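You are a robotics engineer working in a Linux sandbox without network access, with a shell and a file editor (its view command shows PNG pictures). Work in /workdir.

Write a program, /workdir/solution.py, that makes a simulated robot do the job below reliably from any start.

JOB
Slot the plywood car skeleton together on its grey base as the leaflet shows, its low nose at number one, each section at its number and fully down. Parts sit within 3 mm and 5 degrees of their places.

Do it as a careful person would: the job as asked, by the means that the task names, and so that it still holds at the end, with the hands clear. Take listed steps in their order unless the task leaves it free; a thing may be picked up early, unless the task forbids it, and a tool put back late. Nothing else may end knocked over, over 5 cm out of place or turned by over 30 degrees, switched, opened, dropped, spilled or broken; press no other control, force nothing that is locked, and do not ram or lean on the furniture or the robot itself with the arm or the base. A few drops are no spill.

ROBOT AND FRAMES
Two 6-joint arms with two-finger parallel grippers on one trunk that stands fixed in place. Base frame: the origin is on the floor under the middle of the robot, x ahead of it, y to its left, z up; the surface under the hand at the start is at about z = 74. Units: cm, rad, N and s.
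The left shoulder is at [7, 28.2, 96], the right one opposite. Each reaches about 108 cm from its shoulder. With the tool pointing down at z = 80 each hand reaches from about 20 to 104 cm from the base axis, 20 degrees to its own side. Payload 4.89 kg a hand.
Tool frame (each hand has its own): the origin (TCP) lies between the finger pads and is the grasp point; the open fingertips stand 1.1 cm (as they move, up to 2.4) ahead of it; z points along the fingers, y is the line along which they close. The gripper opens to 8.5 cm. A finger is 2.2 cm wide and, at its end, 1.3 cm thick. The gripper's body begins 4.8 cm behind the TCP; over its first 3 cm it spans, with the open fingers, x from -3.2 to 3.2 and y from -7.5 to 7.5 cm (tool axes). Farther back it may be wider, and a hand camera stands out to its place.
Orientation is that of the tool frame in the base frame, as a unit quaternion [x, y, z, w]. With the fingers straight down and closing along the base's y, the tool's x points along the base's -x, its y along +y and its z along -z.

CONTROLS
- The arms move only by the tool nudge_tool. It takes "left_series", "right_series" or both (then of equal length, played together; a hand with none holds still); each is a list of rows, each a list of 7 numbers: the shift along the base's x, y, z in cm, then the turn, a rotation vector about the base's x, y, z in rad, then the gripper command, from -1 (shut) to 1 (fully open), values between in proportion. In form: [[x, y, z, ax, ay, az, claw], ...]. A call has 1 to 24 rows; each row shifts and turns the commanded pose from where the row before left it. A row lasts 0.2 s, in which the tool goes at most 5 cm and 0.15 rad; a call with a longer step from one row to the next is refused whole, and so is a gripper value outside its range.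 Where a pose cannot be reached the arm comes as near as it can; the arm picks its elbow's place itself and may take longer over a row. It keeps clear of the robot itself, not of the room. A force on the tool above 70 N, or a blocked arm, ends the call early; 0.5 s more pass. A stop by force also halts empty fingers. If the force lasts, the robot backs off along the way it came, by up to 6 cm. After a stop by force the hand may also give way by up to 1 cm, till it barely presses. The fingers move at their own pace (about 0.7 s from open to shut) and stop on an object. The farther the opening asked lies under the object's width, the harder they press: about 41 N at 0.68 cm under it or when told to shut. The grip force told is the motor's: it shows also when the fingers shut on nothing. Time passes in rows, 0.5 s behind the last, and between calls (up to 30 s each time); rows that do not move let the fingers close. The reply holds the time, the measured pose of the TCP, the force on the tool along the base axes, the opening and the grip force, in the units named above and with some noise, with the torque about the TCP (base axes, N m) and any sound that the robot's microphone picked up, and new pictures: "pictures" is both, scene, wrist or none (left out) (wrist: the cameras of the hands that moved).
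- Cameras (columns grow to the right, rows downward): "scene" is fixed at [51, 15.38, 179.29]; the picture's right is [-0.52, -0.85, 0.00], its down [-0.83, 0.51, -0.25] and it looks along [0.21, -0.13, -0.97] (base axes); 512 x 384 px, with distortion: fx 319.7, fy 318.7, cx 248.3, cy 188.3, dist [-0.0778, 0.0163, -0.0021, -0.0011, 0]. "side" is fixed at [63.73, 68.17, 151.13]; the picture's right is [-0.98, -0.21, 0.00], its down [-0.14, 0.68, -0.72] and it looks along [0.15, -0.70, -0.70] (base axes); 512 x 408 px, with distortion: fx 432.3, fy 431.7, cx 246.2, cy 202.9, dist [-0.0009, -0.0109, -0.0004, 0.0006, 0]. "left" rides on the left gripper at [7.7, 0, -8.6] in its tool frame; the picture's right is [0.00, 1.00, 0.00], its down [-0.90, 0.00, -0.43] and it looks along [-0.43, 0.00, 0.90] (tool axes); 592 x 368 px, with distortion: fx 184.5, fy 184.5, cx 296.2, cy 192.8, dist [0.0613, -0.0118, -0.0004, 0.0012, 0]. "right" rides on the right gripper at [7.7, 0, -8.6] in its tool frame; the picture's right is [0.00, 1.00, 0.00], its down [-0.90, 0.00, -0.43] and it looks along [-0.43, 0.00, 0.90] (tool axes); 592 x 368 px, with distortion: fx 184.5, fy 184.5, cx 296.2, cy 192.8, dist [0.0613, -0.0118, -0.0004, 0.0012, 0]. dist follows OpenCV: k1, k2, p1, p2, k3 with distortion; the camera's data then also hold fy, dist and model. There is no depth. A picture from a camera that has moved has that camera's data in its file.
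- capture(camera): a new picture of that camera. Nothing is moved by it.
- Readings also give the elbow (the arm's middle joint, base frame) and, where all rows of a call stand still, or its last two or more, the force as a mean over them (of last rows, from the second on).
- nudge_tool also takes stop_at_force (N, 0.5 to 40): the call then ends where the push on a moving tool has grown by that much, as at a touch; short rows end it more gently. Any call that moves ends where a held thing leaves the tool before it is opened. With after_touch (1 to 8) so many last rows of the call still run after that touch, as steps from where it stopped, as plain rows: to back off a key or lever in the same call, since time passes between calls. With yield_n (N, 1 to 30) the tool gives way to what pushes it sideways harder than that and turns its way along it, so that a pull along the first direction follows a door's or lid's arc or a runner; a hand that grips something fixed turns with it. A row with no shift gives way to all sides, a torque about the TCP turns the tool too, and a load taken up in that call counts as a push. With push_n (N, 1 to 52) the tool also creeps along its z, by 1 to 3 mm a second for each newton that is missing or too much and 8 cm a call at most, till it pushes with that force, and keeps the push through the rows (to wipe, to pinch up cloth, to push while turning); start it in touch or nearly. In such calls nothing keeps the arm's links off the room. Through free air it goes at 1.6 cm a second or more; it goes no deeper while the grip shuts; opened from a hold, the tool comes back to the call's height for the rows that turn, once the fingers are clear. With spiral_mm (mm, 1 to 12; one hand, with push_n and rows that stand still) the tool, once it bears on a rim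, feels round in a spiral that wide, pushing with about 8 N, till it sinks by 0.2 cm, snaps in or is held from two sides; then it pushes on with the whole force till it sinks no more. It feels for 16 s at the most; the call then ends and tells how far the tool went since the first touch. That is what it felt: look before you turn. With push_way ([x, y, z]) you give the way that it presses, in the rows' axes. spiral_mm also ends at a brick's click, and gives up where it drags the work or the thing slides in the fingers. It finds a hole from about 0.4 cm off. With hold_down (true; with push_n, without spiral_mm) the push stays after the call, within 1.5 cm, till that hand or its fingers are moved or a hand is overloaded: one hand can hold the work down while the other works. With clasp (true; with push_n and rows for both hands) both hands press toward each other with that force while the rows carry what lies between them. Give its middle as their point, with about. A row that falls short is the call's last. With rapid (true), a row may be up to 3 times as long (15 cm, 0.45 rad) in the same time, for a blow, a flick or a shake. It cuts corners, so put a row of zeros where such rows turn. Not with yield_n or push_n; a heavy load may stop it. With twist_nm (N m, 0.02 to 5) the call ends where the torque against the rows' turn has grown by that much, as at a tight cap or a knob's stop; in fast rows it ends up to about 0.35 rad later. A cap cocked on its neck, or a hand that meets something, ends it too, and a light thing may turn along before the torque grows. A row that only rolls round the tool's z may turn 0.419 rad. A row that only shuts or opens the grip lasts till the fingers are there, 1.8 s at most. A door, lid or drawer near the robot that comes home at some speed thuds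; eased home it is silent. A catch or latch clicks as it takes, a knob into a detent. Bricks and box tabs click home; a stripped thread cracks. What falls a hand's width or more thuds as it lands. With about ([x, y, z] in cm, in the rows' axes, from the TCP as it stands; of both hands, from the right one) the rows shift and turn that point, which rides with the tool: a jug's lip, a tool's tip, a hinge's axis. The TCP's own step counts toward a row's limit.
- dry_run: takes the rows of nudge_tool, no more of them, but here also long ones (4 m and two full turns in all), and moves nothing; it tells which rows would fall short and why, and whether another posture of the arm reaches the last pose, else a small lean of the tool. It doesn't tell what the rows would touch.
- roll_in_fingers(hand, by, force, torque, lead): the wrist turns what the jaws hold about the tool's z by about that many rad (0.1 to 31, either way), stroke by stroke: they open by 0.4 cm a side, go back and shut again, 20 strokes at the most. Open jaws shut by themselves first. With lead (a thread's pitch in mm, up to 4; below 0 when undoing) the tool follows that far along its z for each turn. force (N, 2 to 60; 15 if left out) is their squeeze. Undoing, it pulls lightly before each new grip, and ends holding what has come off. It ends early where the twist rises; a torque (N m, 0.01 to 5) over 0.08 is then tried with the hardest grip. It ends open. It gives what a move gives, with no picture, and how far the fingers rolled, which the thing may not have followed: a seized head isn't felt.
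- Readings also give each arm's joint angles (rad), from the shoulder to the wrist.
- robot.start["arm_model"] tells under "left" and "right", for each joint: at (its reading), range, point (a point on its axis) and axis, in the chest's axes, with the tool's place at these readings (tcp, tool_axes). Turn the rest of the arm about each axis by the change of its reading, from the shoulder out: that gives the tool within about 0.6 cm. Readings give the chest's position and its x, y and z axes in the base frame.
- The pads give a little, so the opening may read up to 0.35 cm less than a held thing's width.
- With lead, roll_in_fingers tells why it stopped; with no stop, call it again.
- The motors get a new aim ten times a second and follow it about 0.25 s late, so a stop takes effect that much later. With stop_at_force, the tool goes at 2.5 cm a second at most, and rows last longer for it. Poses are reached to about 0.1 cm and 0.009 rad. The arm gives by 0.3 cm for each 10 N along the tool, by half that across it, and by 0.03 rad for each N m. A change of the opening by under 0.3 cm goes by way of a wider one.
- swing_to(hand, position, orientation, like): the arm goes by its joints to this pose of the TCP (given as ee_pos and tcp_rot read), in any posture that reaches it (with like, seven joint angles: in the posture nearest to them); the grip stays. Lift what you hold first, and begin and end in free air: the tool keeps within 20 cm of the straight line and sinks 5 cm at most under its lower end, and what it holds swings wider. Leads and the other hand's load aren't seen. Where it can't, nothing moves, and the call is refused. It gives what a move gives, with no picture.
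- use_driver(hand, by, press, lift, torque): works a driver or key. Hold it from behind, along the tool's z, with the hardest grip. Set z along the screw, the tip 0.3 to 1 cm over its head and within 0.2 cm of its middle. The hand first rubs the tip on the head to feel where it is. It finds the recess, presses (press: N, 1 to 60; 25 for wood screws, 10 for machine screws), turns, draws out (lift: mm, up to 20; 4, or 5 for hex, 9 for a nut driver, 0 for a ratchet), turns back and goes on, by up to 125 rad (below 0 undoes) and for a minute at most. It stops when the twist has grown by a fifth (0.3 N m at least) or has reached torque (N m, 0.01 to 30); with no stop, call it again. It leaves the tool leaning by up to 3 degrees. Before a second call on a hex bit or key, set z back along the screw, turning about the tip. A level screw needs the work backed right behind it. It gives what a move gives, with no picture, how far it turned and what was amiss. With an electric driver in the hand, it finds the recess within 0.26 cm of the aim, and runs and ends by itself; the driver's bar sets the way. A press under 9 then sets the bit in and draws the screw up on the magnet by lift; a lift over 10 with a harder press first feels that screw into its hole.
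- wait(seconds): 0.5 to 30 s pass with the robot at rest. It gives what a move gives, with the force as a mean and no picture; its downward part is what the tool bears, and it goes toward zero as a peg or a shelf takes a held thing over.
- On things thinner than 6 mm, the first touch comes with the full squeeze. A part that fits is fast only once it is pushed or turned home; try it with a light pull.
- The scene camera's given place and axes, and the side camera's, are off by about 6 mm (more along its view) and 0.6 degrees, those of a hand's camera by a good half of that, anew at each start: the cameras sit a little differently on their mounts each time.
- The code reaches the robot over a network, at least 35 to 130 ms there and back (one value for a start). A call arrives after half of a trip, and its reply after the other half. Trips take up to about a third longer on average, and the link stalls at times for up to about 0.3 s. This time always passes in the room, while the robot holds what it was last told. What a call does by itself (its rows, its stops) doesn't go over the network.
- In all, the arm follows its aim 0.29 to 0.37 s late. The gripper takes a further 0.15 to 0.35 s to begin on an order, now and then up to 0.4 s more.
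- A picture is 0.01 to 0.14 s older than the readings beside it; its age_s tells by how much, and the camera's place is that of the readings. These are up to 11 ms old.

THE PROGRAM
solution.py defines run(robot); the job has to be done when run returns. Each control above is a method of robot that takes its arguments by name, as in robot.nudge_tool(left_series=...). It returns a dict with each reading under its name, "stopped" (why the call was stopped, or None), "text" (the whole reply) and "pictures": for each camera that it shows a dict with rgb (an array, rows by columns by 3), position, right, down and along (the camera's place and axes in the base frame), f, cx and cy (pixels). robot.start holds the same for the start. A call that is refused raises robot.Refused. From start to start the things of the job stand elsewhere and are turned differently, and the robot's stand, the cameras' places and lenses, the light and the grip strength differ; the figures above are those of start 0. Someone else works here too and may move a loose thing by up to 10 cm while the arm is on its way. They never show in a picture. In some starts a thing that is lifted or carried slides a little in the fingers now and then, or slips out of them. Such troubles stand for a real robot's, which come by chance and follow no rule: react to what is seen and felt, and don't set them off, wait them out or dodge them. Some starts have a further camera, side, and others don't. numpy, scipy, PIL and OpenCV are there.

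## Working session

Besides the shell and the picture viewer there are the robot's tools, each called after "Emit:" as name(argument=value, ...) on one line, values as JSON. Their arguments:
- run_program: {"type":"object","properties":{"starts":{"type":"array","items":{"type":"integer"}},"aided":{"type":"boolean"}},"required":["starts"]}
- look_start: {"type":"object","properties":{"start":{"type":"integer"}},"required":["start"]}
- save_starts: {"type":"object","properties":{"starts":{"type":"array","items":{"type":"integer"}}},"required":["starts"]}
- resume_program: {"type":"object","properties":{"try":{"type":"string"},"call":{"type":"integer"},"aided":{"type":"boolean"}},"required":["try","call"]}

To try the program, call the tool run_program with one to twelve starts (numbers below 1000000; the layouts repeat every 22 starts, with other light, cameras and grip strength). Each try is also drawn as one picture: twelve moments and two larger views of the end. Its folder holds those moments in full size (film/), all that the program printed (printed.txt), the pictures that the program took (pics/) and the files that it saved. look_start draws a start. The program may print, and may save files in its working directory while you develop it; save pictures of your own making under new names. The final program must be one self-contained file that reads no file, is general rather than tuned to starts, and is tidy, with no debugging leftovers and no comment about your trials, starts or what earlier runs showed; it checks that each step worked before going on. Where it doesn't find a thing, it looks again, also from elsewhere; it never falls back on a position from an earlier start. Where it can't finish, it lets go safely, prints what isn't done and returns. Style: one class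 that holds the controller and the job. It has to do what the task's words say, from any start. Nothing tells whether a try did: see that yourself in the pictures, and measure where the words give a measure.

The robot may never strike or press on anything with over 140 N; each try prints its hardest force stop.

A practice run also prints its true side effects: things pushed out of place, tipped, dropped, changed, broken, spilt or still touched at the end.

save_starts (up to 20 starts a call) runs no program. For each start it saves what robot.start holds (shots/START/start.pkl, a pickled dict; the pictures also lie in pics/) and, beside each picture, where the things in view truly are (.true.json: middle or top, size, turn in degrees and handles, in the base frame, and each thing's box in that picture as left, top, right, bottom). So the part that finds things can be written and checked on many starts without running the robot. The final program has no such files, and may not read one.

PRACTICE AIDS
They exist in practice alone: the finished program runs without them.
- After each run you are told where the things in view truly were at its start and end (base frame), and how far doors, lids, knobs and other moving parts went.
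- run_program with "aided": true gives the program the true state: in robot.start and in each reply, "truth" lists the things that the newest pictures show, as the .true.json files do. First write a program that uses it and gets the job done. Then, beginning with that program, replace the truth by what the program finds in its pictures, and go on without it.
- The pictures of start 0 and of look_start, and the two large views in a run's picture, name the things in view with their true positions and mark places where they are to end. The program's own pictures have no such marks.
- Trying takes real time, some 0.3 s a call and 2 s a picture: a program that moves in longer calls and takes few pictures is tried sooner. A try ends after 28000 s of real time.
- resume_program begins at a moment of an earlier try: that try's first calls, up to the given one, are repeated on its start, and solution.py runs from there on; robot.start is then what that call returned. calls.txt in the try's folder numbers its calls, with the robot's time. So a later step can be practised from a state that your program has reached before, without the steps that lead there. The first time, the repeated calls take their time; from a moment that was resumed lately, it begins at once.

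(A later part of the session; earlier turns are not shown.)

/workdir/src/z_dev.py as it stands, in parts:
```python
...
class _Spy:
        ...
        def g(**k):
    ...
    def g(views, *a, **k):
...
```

```bash
cd /workdir; sed -n 300,342p src/h_job.py; cat src/g_plan.py; cat src/zz_drops.txt
```

```text
        """Measures the base anew, since its board slides on the table when it is pushed."""
        views = self.screened(views)
        kit, sure = fit_base(views, self.kit)
        if not sure:
            matches = [match_base(view, self.kit, 12, range(-30, 31, 3), 0.3) for view in views]
            kit, sure = fit_base(views, max(matches, key=first)[1])
        if sure:
            for plate in self.resting():
                plate.pose = kit @ inv(self.kit) @ plate.pose
            self.kit = kit

    def find_wheels(self, views):
        """Finds the seated and the loose wheels; returns how many are accounted for.

        A wheel that was seen seated counts as gone only if its pocket looks empty and a loose one too many shows.
        """
        views, emptied = self.screened(views), []
        for pocket in self.pockets:
            pose, share = fit_wheel(views, self.kit @ pocket.seat, 0.6, 0.3, 0.02)
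            if share > 0.43 and is_seated(pose, self.kit @ pocket.seat):
                pocket.placed = True
            elif pocket.placed:
                emptied.append((share, pocket))
        seated = [self.kit @ pocket.seat for pocket in self.pockets if pocket.placed]
        guesses = self.loose_wheels + spot_wheels(views, self.kit) + [hub for view in views for hub in spot_hubs(view, self.kit)]
        wheels = []
        for pose, share in sorted((fit_wheel(views, guess, 1.0, 0.5, 0.08) for guess in guesses), key=lambda fit: -fit[1]):
            fresh = all(norm((pose - other)[:3, 3]) > 1.2 for other in seated + wheels)
            if share > 0.52 and fresh and could_rest(inv(self.kit) @ pose):
                wheels.append(pose @ turn("y", np.degrees(np.arctan2(pose[2, 0], pose[2, 2]))))
        for _, pocket in sorted(emptied, key=first)[:max(len(seated + wheels) - len(self.pockets), 0)]:
            pocket.placed = False
        empty = sum(not pocket.placed for pocket in self.pockets)
        self.loose_wheels = wheels[:empty]
        return len(self.pockets) - empty + len(self.loose_wheels)

    def find_plate(self, plate):
        """Looks from all round for a plate that is not where it was thought to be."""
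        spot = np.clip(carry(inv(self.kit), plate.pose[:3, 3]), (-5, -25, 0), (24, 33, 0))
        views = []
        for bearings, enough in zip(BEARINGS, (0.72, 0.62)):
            views += self.look_around([(carry(turn("z", yaw) @ turn("y", rise), (-31, 0, 0)) + spot, yaw, pitch)
                                       for yaw, rise, pitch in bearings])


# ------------------------------------------------------------ choosing grips

PLY_GAPE, PASSING_GAPE, WHEEL_GAPE, WHEEL_RELEASE = 1.1, 2.6, 7.2, 6.3
STANDOFF, PASSING_STANDOFF, LETTING_GO = 2.8, 9.0, 1.2
DETOUR_COST = 14.0
MEETING_PLACE = (62.0, 0.0, 110.0)


def parked(hand):
    return shift(52, 46 * SIDE[hand], 102) @ DOWN


def way_out(pose):
    """The steepest way up within the plane between the pads."""
    return unit(UP - pose[2, 1] * pose[:3, 1])


def cheapest(options, further_cost):
    """The least cost and its option among (cost, option) pairs, when a further cost is added to each."""
    best = np.inf, None
    for cost, option in sorted(options, key=first):
        if cost >= best[0]:
            break
        best = min(best, (cost + further_cost(option), option), key=first)
    return best


def reach_cost(arm, pose):
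    spare = min(posture(arm, pose)[0], posture(arm, shift(*STANDOFF * way_out(pose)) @ pose)[0])
    return np.inf if spare < 0.1 else 1.5 * max(0.0, 3.0 - spare)


def gap_cost(gap, wanted):
    return np.inf if gap < 0.08 else 6 * max(0.0, 1 - gap / wanted) ** 2


def room_cost(clouds, solids, wanted):
    """The cost of the least gap between the clouds and the solids, given the gap that is wanted."""
    cloud = np.concatenate(clouds)
    cloud, least = cloud[cloud[:, 2] - cloud[:, 3] < BASE_TOP + 16], wanted
    for solid in solids:
        if least > 0:
            least = gaps(solid, cloud).min(initial=least)
    return gap_cost(least, wanted)


def meeting_cost(cloud, other, wanted):
    """The cost of the least gap between two clouds, given the gap that is wanted."""
    return gap_cost(np.min(cdist(cloud[:, :3], other[:, :3]) - cloud[:, 3:] - other[:, 3]) - 0.4, wanted)


def repeat_cost(tried, pose):
    """The cost of a pose like those that the fingers have tried before."""
    return sum(4.0 for other in tried if norm((pose - other) * (4, 4, 4, 1)) < 2.5)


def rims(plate):
    """Frames on a plate's rim where it can be taken, each with its z pointing outward."""
    places = np.arange(-14.7, 14.8, 4.2) if plate.colour is None else (0, -1.5, 1.5, -4.5, 4.5)
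    return ([shift(x, 0, np.interp(x, plate.xs, plate.tops)) for x in places] + [shift(x) @ DOWN for x in places]
            + [shift(side * plate.xs[-1], 0, 4.0) @ turn("y", 90 * side) for side in (1, -1)])


def pinches(plate, skews):
    """Ways to pinch a plate at its rim; skews are angles between it and the pads before they shut.

    pick is the tool's pose in the plate's frame before the pads shut, grip is the one after.
    """
    places = rims(plate)
    for lean, flip, depth in product(range(-60, 61, 10), (0, 180), (2.2, 1.6, 1.0)):
        tool = shift(z=-depth / 2) @ turn("y", lean) @ turn("z", flip) @ DOWN @ shift(z=-fingertips(2 * HALF_PLY))
        for skew in skews:
            pick, grip = (shift(z=-depth / 2) @ turn("x", angle) @ tool for angle in (skew, 0))
            cost = abs(lean) / 25 + (2.2 - depth) ** 2 + 3 * min(abs(skew), 3) + abs(skew) / 8
            for rim in places:
                yield SimpleNamespace(cost=cost + 0.25 * abs(rim[0, 3]), pick=rim @ pick, grip=rim @ grip,
                                      width=2 * HALF_PLY, gape=PLY_GAPE + round(abs(skew) / 20))


def scoops(plate):
    """Ways to take a plate that lies low: one finger goes just under its rim, and lifts it as the pads shut."""
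    places, gape, side = rims(plate), 5.2, np.sign(plate.pose[2, 1])
    for lean, flip, skew, depth in product((0, 25, -25), (0, 180), range(30, 61, 10), (2.0, 1.4, 0.9)):
        tool = shift(z=-depth) @ turn("y", lean) @ turn("z", flip) @ DOWN @ shift(z=-fingertips(gape))
        for rim in places:
            up = side * rim[1, 1]
            pick = shift(y=-up * HALF_PLY) @ turn("x", -up * skew) @ shift(y=up * (gape / 2 - 0.15)) @ tool
            yield SimpleNamespace(cost=10 + skew / 8 + abs(lean) / 25 + 2 * (2.2 - depth) ** 2 + 0.25 * abs(rim[0, 3]),
                                  pick=rim @ pick, grip=rim @ tool, width=2 * HALF_PLY, gape=gape)


def spans(plate):
    """Ways to take a lying plate between its foot and its top edge, where it is narrow enough."""
    places = (14.7, 10.5) if plate.colour is None else (0,)
    for x, side, flip, depth in product(places, (90, -90), (0, 180), (0.15, 0.8)):
        width = np.interp(x - 1.1, plate.xs, plate.tops)
        grip = (shift(x, 0, width / 2) @ turn("x", side) @ turn("z", flip) @ DOWN
                @ shift(z=HALF_PLY + depth - fingertips(width)))
        if width < FULL_OPENING - 0.6:
            yield SimpleNamespace(cost=(20 if plate.colour is None else 1) - depth, pick=grip, grip=grip, width=width, gape=min(width + 1.4, FULL_OPENING))


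def plan_insertion(arm, solids, plate, goals, grip):
    """The cost of the best of the goals for a plate that is held with a grip, and that goal."""
    def crowding(goal):
        return room_cost([arm_cloud(arm, goal @ grip, PLY_GAPE)], [altered(plate, pose=goal)] + solids, 0.35)

    return cheapest([(reach_cost(arm, goal @ grip), goal) for goal in goals], crowding)


def plan_plate(arms, solids, plate, goals, tried):
    """The best hand, hold and goal for a plate at rest, or None. With no goal it is to change hands first."""
    options = []
    for hold in [*pinches(plate, (0, 1.5, -1.5, 3, -3, 20, -20, 40, -40)), *scoops(plate), *spans(plate)]:
        pick = plate.pose @ hold.pick
        for hand in HANDS if pick[2, 2] < -0.4 else ():
            arm = arms[hand]
            cost = hold.cost + reach_cost(arm, pick) + repeat_cost(tried, pick)
            if cost < np.inf:
                options.append((cost + DETOUR_COST, altered(hold, hand=hand, goal=None)))
                options += [(cost + reach_cost(arm, goal @ hold.grip), altered(hold, hand=hand, goal=goal))
                            for goal in goals if hold.grip[2, 2] < -0.4]

    def crowding(plan):
        arm, pick = arms[plan.hand], plate.pose @ plan.pick
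        above = shift(*STANDOFF * way_out(pick)) @ pick
        cost = room_cost([arm_cloud(arm, pick, plan.gape)], [plate] + solids, 0.35)
        if cost < np.inf:
            others = [hand_cloud(pick, plan.width)] + [hand_cloud(shift(z=z) @ above, plan.gape) for z in (0, 3)]
            cost = max(cost, room_cost(others, solids, 0.35))
        if cost < np.inf and plan.goal is not None:
            end = plan.goal @ plan.grip
            cost += room_cost([arm_cloud(arm, end, PLY_GAPE)], [altered(plate, pose=plan.goal)] + solids, 0.35)
            cost += 0.1 * abs(posture(arm, pick)[1] - posture(arm, end)[1])
        return cost

    return cheapest(options, crowding)[1]


def plan_handover(arms, solids, plate, goals, giver, opening):
    """The other hand's hold on a held plate, with the plate's pose in the air for it and its goal; or None."""
    taker, giving = OTHER[giver], inv(plate.held)
    holds = [altered(hold, gape=PASSING_GAPE) for hold in pinches(plate, (0,)) if hold.grip[2, 2] < -0.4]
    holding = hand_cloud(giving, opening + LETTING_GO)

    def suitability(hold):
        cost = meeting_cost(holding, hand_cloud(hold.grip, hold.gape), 2.0)
        if cost == np.inf:
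            return cost
        setting, hold.goal = plan_insertion(arms[taker], solids, plate, goals, hold.grip)
        return cost + setting

    plan = cheapest([(hold.cost + 6 * (hold.grip[:3, 2] @ giving[:3, 2]) ** 2, hold) for hold in holds], suitability)[1]
    if plan is None:
        return None
    grips, openings = {giver: giving, taker: plan.grip}, {giver: FULL_OPENING, taker: plan.gape}

    def crowding(pose):
        cost = 0.0
        for hand, still in OTHER.items():
            obstacles = np.r_[arm_cloud(arms[still], pose @ grips[still], openings[still])[::-3], outline_cloud(plate, pose)]
            way = between(arms[hand], parked(hand), pose @ grips[hand] @ shift(z=-PASSING_STANDOFF), 8.0, 0.4)
            cost += max(meeting_cost(arm_cloud(arms[hand], step, openings[hand])[::-3], obstacles, 5.0)
                        + reach_cost(arms[hand], step) for step in way)
        links = [arm_cloud(arms[hand], pose @ grips[hand], openings[hand]) for hand in HANDS]
        return cost + meeting_cost(*(cloud[cloud[:, 3] == ARM_RADIUS] for cloud in links), 10.0)

    middle = shift(*-(giving + plan.grip)[:3, 3] / 2)
    poses = [shift(*MEETING_PLACE) @ twist(vector) @ middle for vector in Rotation.random(3000, 0).as_rotvec()]
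    plan.pose = cheapest([(sum(reach_cost(arms[hand], tool) + 4 * (1 + tool[2, 2]) ** 2 + 4 * SIDE[hand] * tool[1, 2] + 4
                               for hand in HANDS for tool in [pose @ grips[hand]]), pose)
                          for pose in poses if all((pose @ grip)[2, 2] < 0 for grip in grips.values())], crowding)[1]
    return None if plan.pose is None else plan


def wheel_holds(lying):
    """Ways to take a wheel across its tread; grip is the tool's pose in its frame. The hub should show to the camera."""
    def hold(cost, grip):
        edge_on = abs(unit(carry(grip, CAMERA_PLACE))[1]) < 0.25
        return SimpleNamespace(cost=cost + 3 * edge_on, grip=grip, width=2 * RADIUS, gape=WHEEL_GAPE)

    for flip in (90, -90):
        straight = turn("z", flip) @ DOWN
        if lying:
            for pitch, side in product(range(40, 91, 10), (1, -1)):
                leaning = turn("x", side * pitch) @ straight
                corners = carry(leaning, [(x, 0, fingertips(2 * RADIUS)) for x in (1.1, -1.1)])
                lowest = corners[np.argmax(side * corners[:, 1])]
                yield hold(1 + min(pitch - 35, 90 - pitch) / 20,
                           shift(*(0.5 * side * AXLE - lowest * (0, 1, pitch < 65))) @ leaning)
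        else:
            for pitch, back in product(range(-40, 41, 10), (0.4, 1.1)):
                yield hold(abs(pitch) / 25 + back, turn("x", pitch) @ straight @ shift(z=-back))


def wheel_approach(arm, solids, wheel, grip, gape, tried=()):
    """The cost of the best way to bring a grip onto a wheel at rest, and the wheel's frame for it."""
    def crowding(frame):
        pose = frame @ grip
        cost = room_cost([arm_cloud(arm, pose, gape), hand_cloud(pose, 2 * RADIUS)], solids, 0.7)
        sight = np.linspace((*carry(pose, CAMERA_PLACE) + 6 * UP, 0), (*wheel[:3, 3] + UP, 0), 60)
        return cost + any(gaps(solid, sight).min() < 0 for solid in solids) if cost < np.inf else cost

    rolls = [(0, roll) for roll in range(0, 360, 20)] if is_lying(wheel) else [(abs(r) / 12, r) for r in (0, -10, 10, -20, 20)]
    frames = [(cost, wheel @ turn("y", roll)) for cost, roll in rolls]
    return cheapest([(cost + reach_cost(arm, frame @ grip) + repeat_cost(tried, frame @ grip), frame)
                     for cost, frame in frames], crowding)


def plan_seating(arm, solids, seats, grip):
    """The cost of standing a wheel that is held with a grip on the first of the seats that it can, and its frame there."""
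    upright = turn("y", np.degrees(np.arctan2(grip[0, 2], -grip[2, 2])))
    for detours, seat in enumerate(seats):
        cost, frame = min((wheel_approach(arm, solids, seat @ turn("z", flip) @ upright, grip, WHEEL_RELEASE)
                           for flip in (0, 180)), key=first)
        if frame is not None:
            return cost + detours * DETOUR_COST, frame
    return np.inf, None


def plan_wheel(arms, solids, wheels, seats, tried):
    """The best wheel, hand and hold for the seats, or None. A wheel that is in the way of the first seat goes first."""
    holds = {lying: list(wheel_holds(lying)) for lying in (False, True)}

    @lru_cache(None)
    def seating(hand, lying, index):
        return plan_seating(arms[hand], solids, seats, holds[lying][index].grip)[0]

    def complete(plan):
        cost = seating(plan.hand, is_lying(plan.wheel), plan.index)
        if cost == np.inf:
            return cost
        others = [wheel_solid(wheel) for wheel in wheels if wheel is not plan.wheel]
        picking, plan.frame = wheel_approach(arms[plan.hand], solids + others, plan.wheel, plan.grip, plan.gape, tried)
        return picking + cost

    options = []
    for wheel, hand in product(wheels, HANDS):
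        distance = norm((wheel - seats[0])[:2, 3])
        stretch = norm((seats[0][0, 3], wheel[1, 3]) - arms[hand].shoulder[:2])
        far = np.interp(distance, (0, 9, 13, 100), (0, 1, 16, 17)) + stretch / 100 + 0.6 * max(0.0, stretch - 85)
        options += [(hold.cost + far, altered(hold, wheel=wheel, hand=hand, index=index))
                    for index, hold in enumerate(holds[is_lying(wheel)])]
    return cheapest(options, complete)[1]

# ---- dev: practise recovery by opening the fingers on the way
_DROP = {}; _RNG = [None]; _INHAUL = [False]
_haul = SkeletonBuilder.haul; _follow = SkeletonBuilder.follow
def _haul_drop(b, hand, goal):
    name = getattr(b.loads[hand], 'name', None) or [p.name for p in b.pockets if not p.placed][0]
    _INHAUL[0] = name if _DROP.get(name, 0) > 0 else False
    try: _haul(b, hand, goal)
    finally: _INHAUL[0] = False
def _follow_drop(b, hand, poses, **guard):
    if not _INHAUL[0]: return _follow(b, hand, poses, **guard)
    name = _INHAUL[0]; _DROP[name] -= 1
    steps = steps_through([b.pose(hand)] + poses + [poses[-1]] * 3)
    k = _RNG[0].integers(0, len(steps) - 2)
    g = min((b.opening(hand) + 0.6) / 4.25 - 1, 1); c = float(b.gapes[hand] / 4.25 - 1)
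    rows = [list(map(float, st)) + [c if i < k else float(g)] for i, st in enumerate(steps[:k + 2])]
    _log('   DROP', name, k, len(steps))
    for f in range(0, len(rows), 24): b.readings = b.robot.nudge_tool(**{hand + '_series': rows[f:f + 24]}, **guard)
    b.readings = b.robot.wait(seconds=1.0)
    b.play(hand, [STILL] * 6)
    return _follow(b, hand, poses[k + 2:], **guard)
SkeletonBuilder.haul = _haul_drop; SkeletonBuilder.follow = _follow_drop
_unf = SkeletonBuilder.unfinished; _bld = SkeletonBuilder.build
def _build(b):
    rng = _RNG[0] = np.random.default_rng(int(abs(b.readings['left_ee_pos'][0]) * 1000) + _SEED)
    _DROP.clear(); keep = {'A': 2, 'B': 6, 'C': 13}[_MODE[-1]]
    for m, stage in zip('ABC', (b.profiles, b.pockets, b.sections)):
        for p in stage: _DROP[p.name] = int(m in _MODE)
    names = [p.name for p in (b.profiles + b.pockets + b.sections)[:keep]]
    SkeletonBuilder.unfinished = lambda s: [x for x in _unf(s) if x[1].name in names and (len(x[1].setbacks) < 6 or x[0] is s.profiles)]
    _bld(b); b.look('scene')
SkeletonBuilder.build = _build
```

```bash
cd /workdir; cat src/a_geo.py src/c_kit.py; cat src/z_dev.py; ls src/collect.py; head -5 src/collect.py
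```

```text
"""Slots the plywood car skeleton together on its grey base.

Poses are 4 x 4 matrices, lengths are in cm. The kit frame has its origin in the
middle of the grey plate's top, x away from the numbers, y toward number one.
A plate's frame is at the middle of its foot, x along it, y through it, z up.
A wheel's frame is at its centre, y along its axle.
"""
from functools import lru_cache
from itertools import product
from operator import itemgetter
from types import SimpleNamespace

import cv2
import numpy as np
from scipy.ndimage import find_objects, gaussian_filter, label, maximum_filter1d
from scipy.spatial.distance import cdist
from scipy.spatial.transform import Rotation

inv = np.linalg.inv
norm = np.linalg.norm
first = itemgetter(0)


# ------------------------------------------------------------------ geometry

def shift(x=0.0, y=0.0, z=0.0):
    pose = np.eye(4)
    pose[:3, 3] = x, y, z
    return pose


def twist(rotvec):
    pose = np.eye(4)
    pose[:3, :3] = cv2.Rodrigues(np.asarray(rotvec, float))[0]
    return pose


def turn(axis, degrees):
    return twist(np.radians(degrees) * np.eye(3)["xyz".index(axis)])


def frame_at(origin, *axes):
    pose = shift(*origin)
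    pose[:3, :3] = Rotation.from_matrix(np.transpose(axes)).as_matrix()
    return pose


def rotvec(pose):
    return Rotation.from_matrix(pose[:3, :3]).as_rotvec()


def carry(pose, points):
    """The points of a frame, in the frame that the pose is given in."""
    return np.asarray(points, float) @ pose[:3, :3].T + pose[:3, 3]


def unit(vectors):
    return vectors / np.maximum(norm(vectors, axis=-1, keepdims=True), 1e-9)


def spun(pose, vector):
    """The pose turned about its own origin by a rotation vector in base axes."""
    result = twist(vector) @ pose
    result[:3, 3] = pose[:3, 3]
    return result


def altered(record, **changes):
    return SimpleNamespace(**{**vars(record), **changes})


DOWN = turn("y", 180)
UP = np.array([0.0, 0.0, 1.0])
HANDS = ("left", "right")
OTHER = {"left": "right", "right": "left"}
SIDE = {"left": 1, "right": -1}


# ---------------------------------------------------------------- the robot

FULL_OPENING = 8.5
CAMERA_PLACE = np.array([7.7, 0.0, -8.6])
CAMERA_SLANT = 25.5
ARM_RADIUS = 7.0


def arm_geometry(model, chest):
    """The few lengths that decide what an arm reaches."""
    points, axes = np.array(model["point"]), np.array(model["axis"])
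    across = axes[1]
    forward = (points[6] - points[5]) @ axes[5]
    wrist = points[5] + forward * axes[5]
    links = [points[3] - points[1], points[4] - points[3]]
    tool = np.array(model["tcp"]) - wrist
    return SimpleNamespace(
        shoulder=points[0] + chest, offset=(wrist - points[0]) @ across,
        length=sum(norm(link - (link @ across) * across) for link in links),
        wrist=abs(forward), tool=norm(tool), roll=model["range"][6][1],
        branch=np.sign(forward * np.cross(across, tool) @ axes[5]))


def posture(arm, pose):
    """How much reach is to spare at a pose (below 0: none), the last joint's turn, and the wrist's three joints."""
    ahead = pose[:3, 2]
    wrist = pose[:3, 3] - arm.tool * ahead - arm.shoulder
    radius = max(np.hypot(wrist[0], wrist[1]), 30.0)
    heading = np.arctan2(wrist[1], wrist[0]) - np.arcsin(arm.offset / radius)
    nx, ny = -np.sin(heading), np.cos(heading)
    link = arm.branch * np.array([ny * ahead[2], -nx * ahead[2], nx * ahead[1] - ny * ahead[0]])
    bend = norm(link)
    link /= max(bend, 1e-9)
    roll = np.arctan2(link @ pose[:3, 1], -link @ pose[:3, 0])
    joints = wrist, wrist - arm.wrist * link, wrist - arm.wrist * link - arm.offset * np.array([nx, ny, 0.0])
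    span = norm(joints[2])
    spare = min(arm.length - span, span - 25.0, 40 * (bend - 0.3), 40 * (arm.roll - 0.12 - abs(roll)))
    return spare, roll, joints


def split_turn(pose):
    """A tool pose as a lean (rotation vector) after a turn about the vertical."""
    axis = np.cross(-UP, pose[:3, 2])
    lean = unit(axis) * np.arctan2(norm(axis), -pose[2, 2])
    upright = twist(-lean) @ pose
    return lean, np.arctan2(-upright[1, 0], -upright[0, 0])


def between(arm, start, end, step=3.0, angle=0.1):
    """Poses along a straight line, turning the way round that the last joint allows."""
    (lean0, yaw0), (lean1, yaw1) = split_turn(start), split_turn(end)
    roll = posture(arm, start)[1] - posture(arm, end)[1]
    yaw = roll + (yaw1 - yaw0 - roll + np.pi) % (2 * np.pi) - np.pi
    way = end[:3, 3] - start[:3, 3]
    count = int(max(norm(way) / step, (abs(yaw) + norm(lean1 - lean0)) / angle)) + 1
    return [shift(*(start[:3, 3] + t * way)) @ twist(lean0 + t * (lean1 - lean0))
            @ twist((yaw0 + t * yaw) * UP) @ DOWN for t in np.arange(1, count + 1) / count]


def steps_through(poses):
    """Steps (a shift and a turn each) that lead from pose to pose, each short enough for a row."""
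    steps = []
    for start, end in zip(poses, poses[1:]):
        step = np.append(end[:3, 3] - start[:3, 3], rotvec(end @ inv(start)))
        count = int(max(norm(step[:3]) / 4.95, norm(step[3:]) / 0.148)) + 1
        steps += [step / count] * count
    return steps


def climb(arm, pose, start, end):
    """Poses over or under a pose that lead from one height to another, as straight as the arm's reach allows."""
    heights = np.linspace(end, start, int(abs(end - start) / 2.5) + 1, endpoint=False)[::-1]
    return [within_reach(arm, shift(z=height - pose[2, 3]) @ pose) for height in heights]


def dogleg(arm, start, held, goal, along):
    """Tool poses that take a load to its goal: it is turned and taken across a direction first, then along it."""
    def behind(pose):
        return along * (along @ ((start - pose) @ held)[:3, 3])

    end = goal @ inv(held)
    way = [shift(*behind(pose)) @ pose for pose in [start] + between(arm, start, end, 1.0, 0.05)]
    way += [shift(*left) @ end for left in np.linspace(behind(end), 0, int(norm(behind(end))) + 2)[1:]]
    rolls, limit = np.unwrap([posture(arm, pose)[1] for pose in way]), arm.roll - 0.2
    return [spun(pose, excess * UP) for pose, excess in zip(way, rolls - np.clip(rolls, -limit, limit))][:-1] + [end]


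def fingertips(opening):
    """How far the fingertips stand ahead of the TCP."""
    return np.sqrt(5.72 ** 2 - (opening / 2 - 0.55) ** 2) - 3.3


def tool_pose(camera, yaw, pitch):
    """The tool pose that puts the hand's camera at a place, the fingers raised by pitch."""
    return shift(*camera) @ turn("z", yaw) @ turn("y", -pitch) @ DOWN @ shift(*-CAMERA_PLACE)


# ------------------------------------------------------------------- the kit

TOLERANCE = 0.28
BASE_TOP = 76.0
TABLE, BOARD, TABLE_EDGE = -2.0, -1.2, -17.0
WORKSPACE = np.array([(-15.0, -42.0), (41.0, 53.0)])
BASE_HALF = (9.08, 18.18)
BOARD_CORNERS = np.array([(-10.15, -31.0), (24.35, 38.0)])
STATIONS = 12.6 - 4.2 * np.arange(7)
NUMBER_X, NUMBER_RADIUS = -7.89, 0.96
NUMBER_COLOURS = np.array([(235, 80, 75), (245, 160, 95), (245, 235, 100), (105, 190, 100),
                           (80, 120, 215), (160, 90, 180), (70, 70, 70)], float)
CAR_X, FORK_HEIGHT = 1.0, 2.6
POCKETS = [(CAR_X + x, y) for x in (6.4, -6.4) for y in (10.5, -10.5)]
WHEEL_HOLDERS = [(x, -26.0) for x in (-5.0, 3.0, 11.0, 19.0)]
PROFILE_HOLDERS = (15.1, 20.6)
SECTION_HOLDERS = [(-7.0 + 4.7 * k, 29.0) for k in range(7)]
LENGTHWISE = turn("z", 90)
GREY, WOOD = np.array([128.0, 128.0, 130.0]), np.array([215.0, 182.0, 135.0])


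def base_outline(eye):
    """The rims of the coloured numbers, and the sides of the plate that stand out against the board."""
    rim = circle(16)
    edges = [edge_points((NUMBER_X, y, 0.03) + NUMBER_RADIUS * rim, np.cross(UP, rim), rim, chroma(GREY - colour))
             for y, colour in zip(STATIONS, NUMBER_COLOURS[:6])]
    for axis, sign in product((0, 1), (1, -1)):
        if sign * eye[axis] < BASE_HALF[axis]:
            out, along = sign * np.eye(3)[axis], np.eye(3)[1 - axis]
            steps = np.arange(-15.0, 15.1) if axis == 0 else np.r_[-6:-3.4:0.5, 0:2.1:0.5, 5.5:6.6:0.5]
            points = BASE_HALF[axis] * out + steps[:, None] * along - 0.06 * UP
            edges.append(edge_points(points, along, out, chroma(WOOD - GREY)))
    return np.concatenate(edges)


def match_base(view, around, radius, yaws, grain):
    """The best match of the plate's drawing in a view seen from above: its score and frame."""
    def tints(colours):
        logs = np.log(colours + 20)
        return (chroma(logs) + 0.08 * logs).astype(np.float32)

    xs, ys = np.arange(-10, 11.5, grain), np.arange(-20.5, 20.6, grain)
    x, y, _ = lattice(xs, ys).transpose(2, 0, 1)
    drawing = np.where(((np.abs(x) < BASE_HALF[0]) & (np.abs(y) < BASE_HALF[1]))[..., None], GREY, WOOD)
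    for station, colour in zip(STATIONS, NUMBER_COLOURS):
        drawing[np.hypot(x - NUMBER_X, y - station) < NUMBER_RADIUS] = colour
    area = lattice(np.arange(xs[0] - radius, xs[-1] + radius, grain), np.arange(ys[0] - radius, ys[-1] + radius, grain))
    matches = []
    for yaw in yaws:
        frame = around @ turn("z", yaw)
        colours, shown = look_up(view, carry(frame, area))
        picture = tints(np.where(shown[..., None], colours, (WOOD + GREY) / 2))
        scores = cv2.matchTemplate(picture, tints(drawing), cv2.TM_CCOEFF_NORMED)
        i, j = np.unravel_index(scores.argmax(), scores.shape)
        matches.append((scores[i, j], frame @ shift(i * grain - radius, j * grain - radius)))
    return max(matches, key=first)


def calibrate(views, kit):
    """The base's frame and the true seat of each hand's camera on its mount, from their views of the base."""
    def frame(params):
        return kit @ shift(*params[:3]) @ twist(params[3] * UP)

    def mount(params, camera):
        return nudged(params[4 + 6 * HANDS.index(camera):])

    spread = [2.0, 2.0, 1.0, 0.1] + [0.4, 0.4, 0.7, 0.007, 0.007, 0.007] * len(HANDS)
    params, shares = fit_edges(
        views, base_outline, lambda params, view: inv(view.pose @ mount(params, view.camera)) @ frame(params),
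        spread, (2.5, 1.8, 1.2, 0.8, 0.5, 0.3, 0.2, 0.2))
    return frame(params), {camera: mount(params, camera) for camera in HANDS}, shares


def fit_base(views, guess):
    """The base's frame after it has slid a little, and whether the views bear that out."""
    kit, shares = fit_pose(views, base_outline, guess, (1.0, 1.0, 0, 0, 0, 0.03), (1.2, 0.8, 0.5, 0.3, 0.2, 0.2))
    return kit, mean_of_best(shares, 2) > 0.62


# ---- dev logging
import time as _time, traceback as _tb, json as _json, pickle as _pk
np.set_printoptions(precision=2, suppress=True, linewidth=200)
_LOG = []; _B = [None]; _N = [0]; _VIEWS = []
def _log(*a):
    _LOG.append(' '.join(str(x) for x in a))
    with open('log.txt', 'a') as f: f.write(_LOG[-1] + '\n')
def _k(P):
    Q = inv(_B[0].kit) @ P
    return f'{Q[:3,3]} x{Q[:3,0].round(2).tolist()} y{Q[:3,1].round(2).tolist()} z{Q[:3,2].round(2).tolist()}'
class _Spy:
    def __init__(s, robot): s.r = robot; s.start = robot.start; s.Refused = robot.Refused
    def __getattr__(s, name):
        f = getattr(s.r, name)
        def g(**k):
            _N[0] += 1
            r = f(**k)
            if name == 'capture':
                _log(f'#{_N[0]} capture {k["camera"]}')
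                s.truth = r.get('truth')
                return r
            hs = [h for h in HANDS if h + '_series' in k] or [_B[0].holder() or 'left']
            h = hs[0]; rows = np.array(k.get(h + '_series', [[0] * 7]))
            ex = [l[:170] for l in r['text'].split('\n') if not l.startswith(('left_', 'right_', 'chest', 'time', 'truth')) and 'joints allow' not in l and 'stops so far' not in l]
            o = {a: b for a, b in k.items() if 'series' not in a}
            _log(f'#{_N[0]} t{r["time"]:.0f} {h[0].upper()} n{len(rows)} d{rows[:,:3].sum(0)} r{norm(rows[:,3:6].sum(0)):.3f} g{(rows[-1,6]+1)*4.25:.1f} {o or ""} -> {carry(inv(_B[0].kit), r[h+"_ee_pos"])} F{r.get(h+"_mean force",r[h+"_wrist_force"])} T{r[h+"_ft_torque"]} o{r[h+"_opening"]} {r[h+"_grip_force"]}N', *ex)
            return r
        return g
_OV = [0]
def _overlay(views, outline, frames, tag):
    for v, fr in list(zip(views, frames))[:3]:
        e = outline(inv(fr)[:3, 3]); p = pixels(v, carry(fr, e[:, 0]))
        if not np.isfinite(p).all(): continue
        H, W = v.image.shape[:2]
        lo = np.clip(p.min(0) - 25, 0, (W - 40, H - 40)).astype(int); hi = np.maximum(np.clip(p.max(0) + 25, 0, (W, H)).astype(int), lo + 40)
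        z = max(1, min(5, int(900 / (hi - lo).max())))
        im = cv2.resize(v.image[lo[1]:hi[1], lo[0]:hi[0]].astype(np.uint8), None, fx=z, fy=z, interpolation=cv2.INTER_CUBIC)
        for q in (p - lo + 0.5) * z - 0.5: cv2.circle(im, tuple(int(round(c)) for c in q), 1, (255, 0, 255), -1)
        _OV[0] += 1
        cv2.imwrite(f'ov_{_N[0]:03d}_{_OV[0]}_{tag}.jpg', im[:, :, ::-1])
def _wrapfit(name, outl):
    f = globals()[name]
    def g(views, *a, **k):
        pose, share = f(views, *a, **k)
        vs = views if isinstance(views, list) else [views]
        guess = [x for x in a if isinstance(x, np.ndarray)][0]; d = inv(guess) @ pose
        nm = getattr(a[0], 'name', '')
        if name == 'fit_plate' and len(a) > 3 and len(vs) > 2 and mean_of_best(share, 4) < 0.55: return pose, share
        if name == 'fit_wheel' and a[-1] == 0.3: return pose, share
        if name != 'fit_wheel' or len(vs) == 1 or share > 0.6:
            _log(f'   {name} {nm} share {np.round(1.0 * share, 2)} moved {d[:3,3]} {np.degrees(rotvec(d))}', f'misfit {misfit(a[0], pose, guess):.2f}' if nm else '', 'at', _k(pose) if name != 'fit_base' else '')
        if len(vs) <= 3 and outl: _overlay(vs, lambda eye: outl(a, eye), [inv(v.pose) @ pose for v in vs], name[4:])
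        if name == 'fit_facing':
            kit, sh = fit_pose(_B[0].screened(vs), base_outline, _B[0].kit, (1.0, 1.0, 0, 0, 0, 0.03), (0.8, 0.5, 0.3, 0.2, 0.2)); d = inv(_B[0].kit) @ kit
            _log(f'     base in that view {sh} {d[:2,3]} {np.degrees(rotvec(d))[2]:.2f}')
        return pose, share
    globals()[name] = g
_wrapfit('fit_facing', lambda a, eye: plate_outline(a[0], eye))
_wrapfit('fit_plate', lambda a, eye: plate_outline(a[0], eye))
_wrapfit('fit_standing', lambda a, eye: crest_outline(a[0], eye))
_wrapfit('fit_wheel', lambda a, eye: wheel_outline(eye))
_wrapfit('fit_base', None)
def _wrapplan(name):
    f = globals()[name]
    def g(*a, **k):
        t = _time.process_time(); p = f(*a, **k)
        if name == 'match_crest': _log(f'   match_crest {a[1].name} {p[0]:.2f}')
        elif name == 'locate_plate': _log(f'   {name} {p[0]:.2f} {_k(p[1])} ({_time.process_time()-t:.0f}s)')
        elif p is None: _log(f'   {name} None ({_time.process_time()-t:.0f}s)')
        else: _log(f'   {name} ({_time.process_time()-t:.0f}s)', *[f'{n}={np.round(v,1) if isinstance(v,float) else v}' for n, v in vars(p).items() if not isinstance(v, np.ndarray)], 'grip', p.grip[:3, 3], p.grip[:3, 2])
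        return p
    globals()[name] = g
for _n in ('plan_plate', 'plan_handover', 'plan_wheel', 'locate_plate', 'match_crest'): _wrapplan(_n)
def _wrapstep(name):
    f = getattr(SkeletonBuilder, name)
    def g(self, *a, **k):
        _log('==', name, *[getattr(x, 'name', x) for x in a if not isinstance(x, (list, np.ndarray)) and not callable(x)])
        try: return f(self, *a, **k)
        except Exception as e:
            _log('!!', name, repr(e)[:200]); raise
    setattr(SkeletonBuilder, name, g)
for _n in [n for n in vars(SkeletonBuilder) if n.startswith(('place_', 'find_', 'put_', 'hand_over', 'inspect', 'survey'))]: _wrapstep(_n)
_look = SkeletonBuilder.look
def _looked(self, camera):
    _VIEWS.append((_N[0] + 1, camera, self.opening(camera) if camera in HANDS else None)); return _look(self, camera)
SkeletonBuilder.look = _looked
def run(robot):
    _LOG.clear(); _N[0] = 0; _VIEWS.clear()
    b = _B[0] = SkeletonBuilder(_Spy(robot))
    try: b.build()
    except Exception:
        _log(_tb.format_exc()); print(_tb.format_exc()[-300:])
    finally:
        _log('kit', b.kit[:3, 3], rotvec(b.kit)[2])
        _pk.dump(dict(kit=b.kit, mounts=b.mounts, arms=b.arms, plates=b.profiles + b.sections, pockets=b.pockets, loose=b.loose_wheels, views=_VIEWS), open('state.pkl', 'wb'))
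        open('log.txt', 'w').write('\n'.join(_LOG) + '\n')
        print('calls', _N[0], 'time', b.readings['time'], *[l[3:100].replace('RuntimeError', '') for l in _LOG if l.startswith(('!! place', '!! insp', '!! put', '!! surv', 'DROP'))][:10], sep=' | ')
src/collect.py
import json
class C:
    def __init__(s,robot):
        s.robot=robot; s.last=robot.start; s.op={h:8.5 for h in HANDS}; s.meta=[]
        s.arms={h:arm_geometry(robot.start['arm_model'][h],np.array(robot.start['chest position'])) for h in HANDS}
```

```bash
cd /workdir; ls runs | tail -3; cat runs/028*/*/log.txt 2>/dev/null | head -0; ls runs/$(ls runs | tail -1) | head; python3 - <<'E'
import glob,re,collections,numpy as np
d=collections.defaultdict(list)
for f in glob.glob('runs/028*/log.txt')+glob.glob('runs/028*/*/log.txt'):
    for l in open(f):
        m=re.search(r' g([\d.]+) .* o([\d.]+) ([\d.]+)N',l)
        if m and float(m[3])>20: d[m[1]].append(float(m[2]))
for k,v in d.items(): print(k,len(v),np.percentile(v,[0,1,5,50,95,100]))
E
```

```text
029_start7
029_start8
029_start9
calls.txt
film
film.png
log.txt
ov_036_10_standing.jpg
ov_036_11_standing.jpg
ov_036_12_standing.jpg
ov_036_13_standing.jpg
ov_036_14_standing.jpg
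ov_036_1_standing.jpg
0.0 1111 [0.    0.361 0.37  0.4   0.42  0.96 ]
4.4 675 [5.33 5.33 5.34 5.37 5.41 5.42]
4.2 2 [0. 0. 0. 0. 0. 0.]
```

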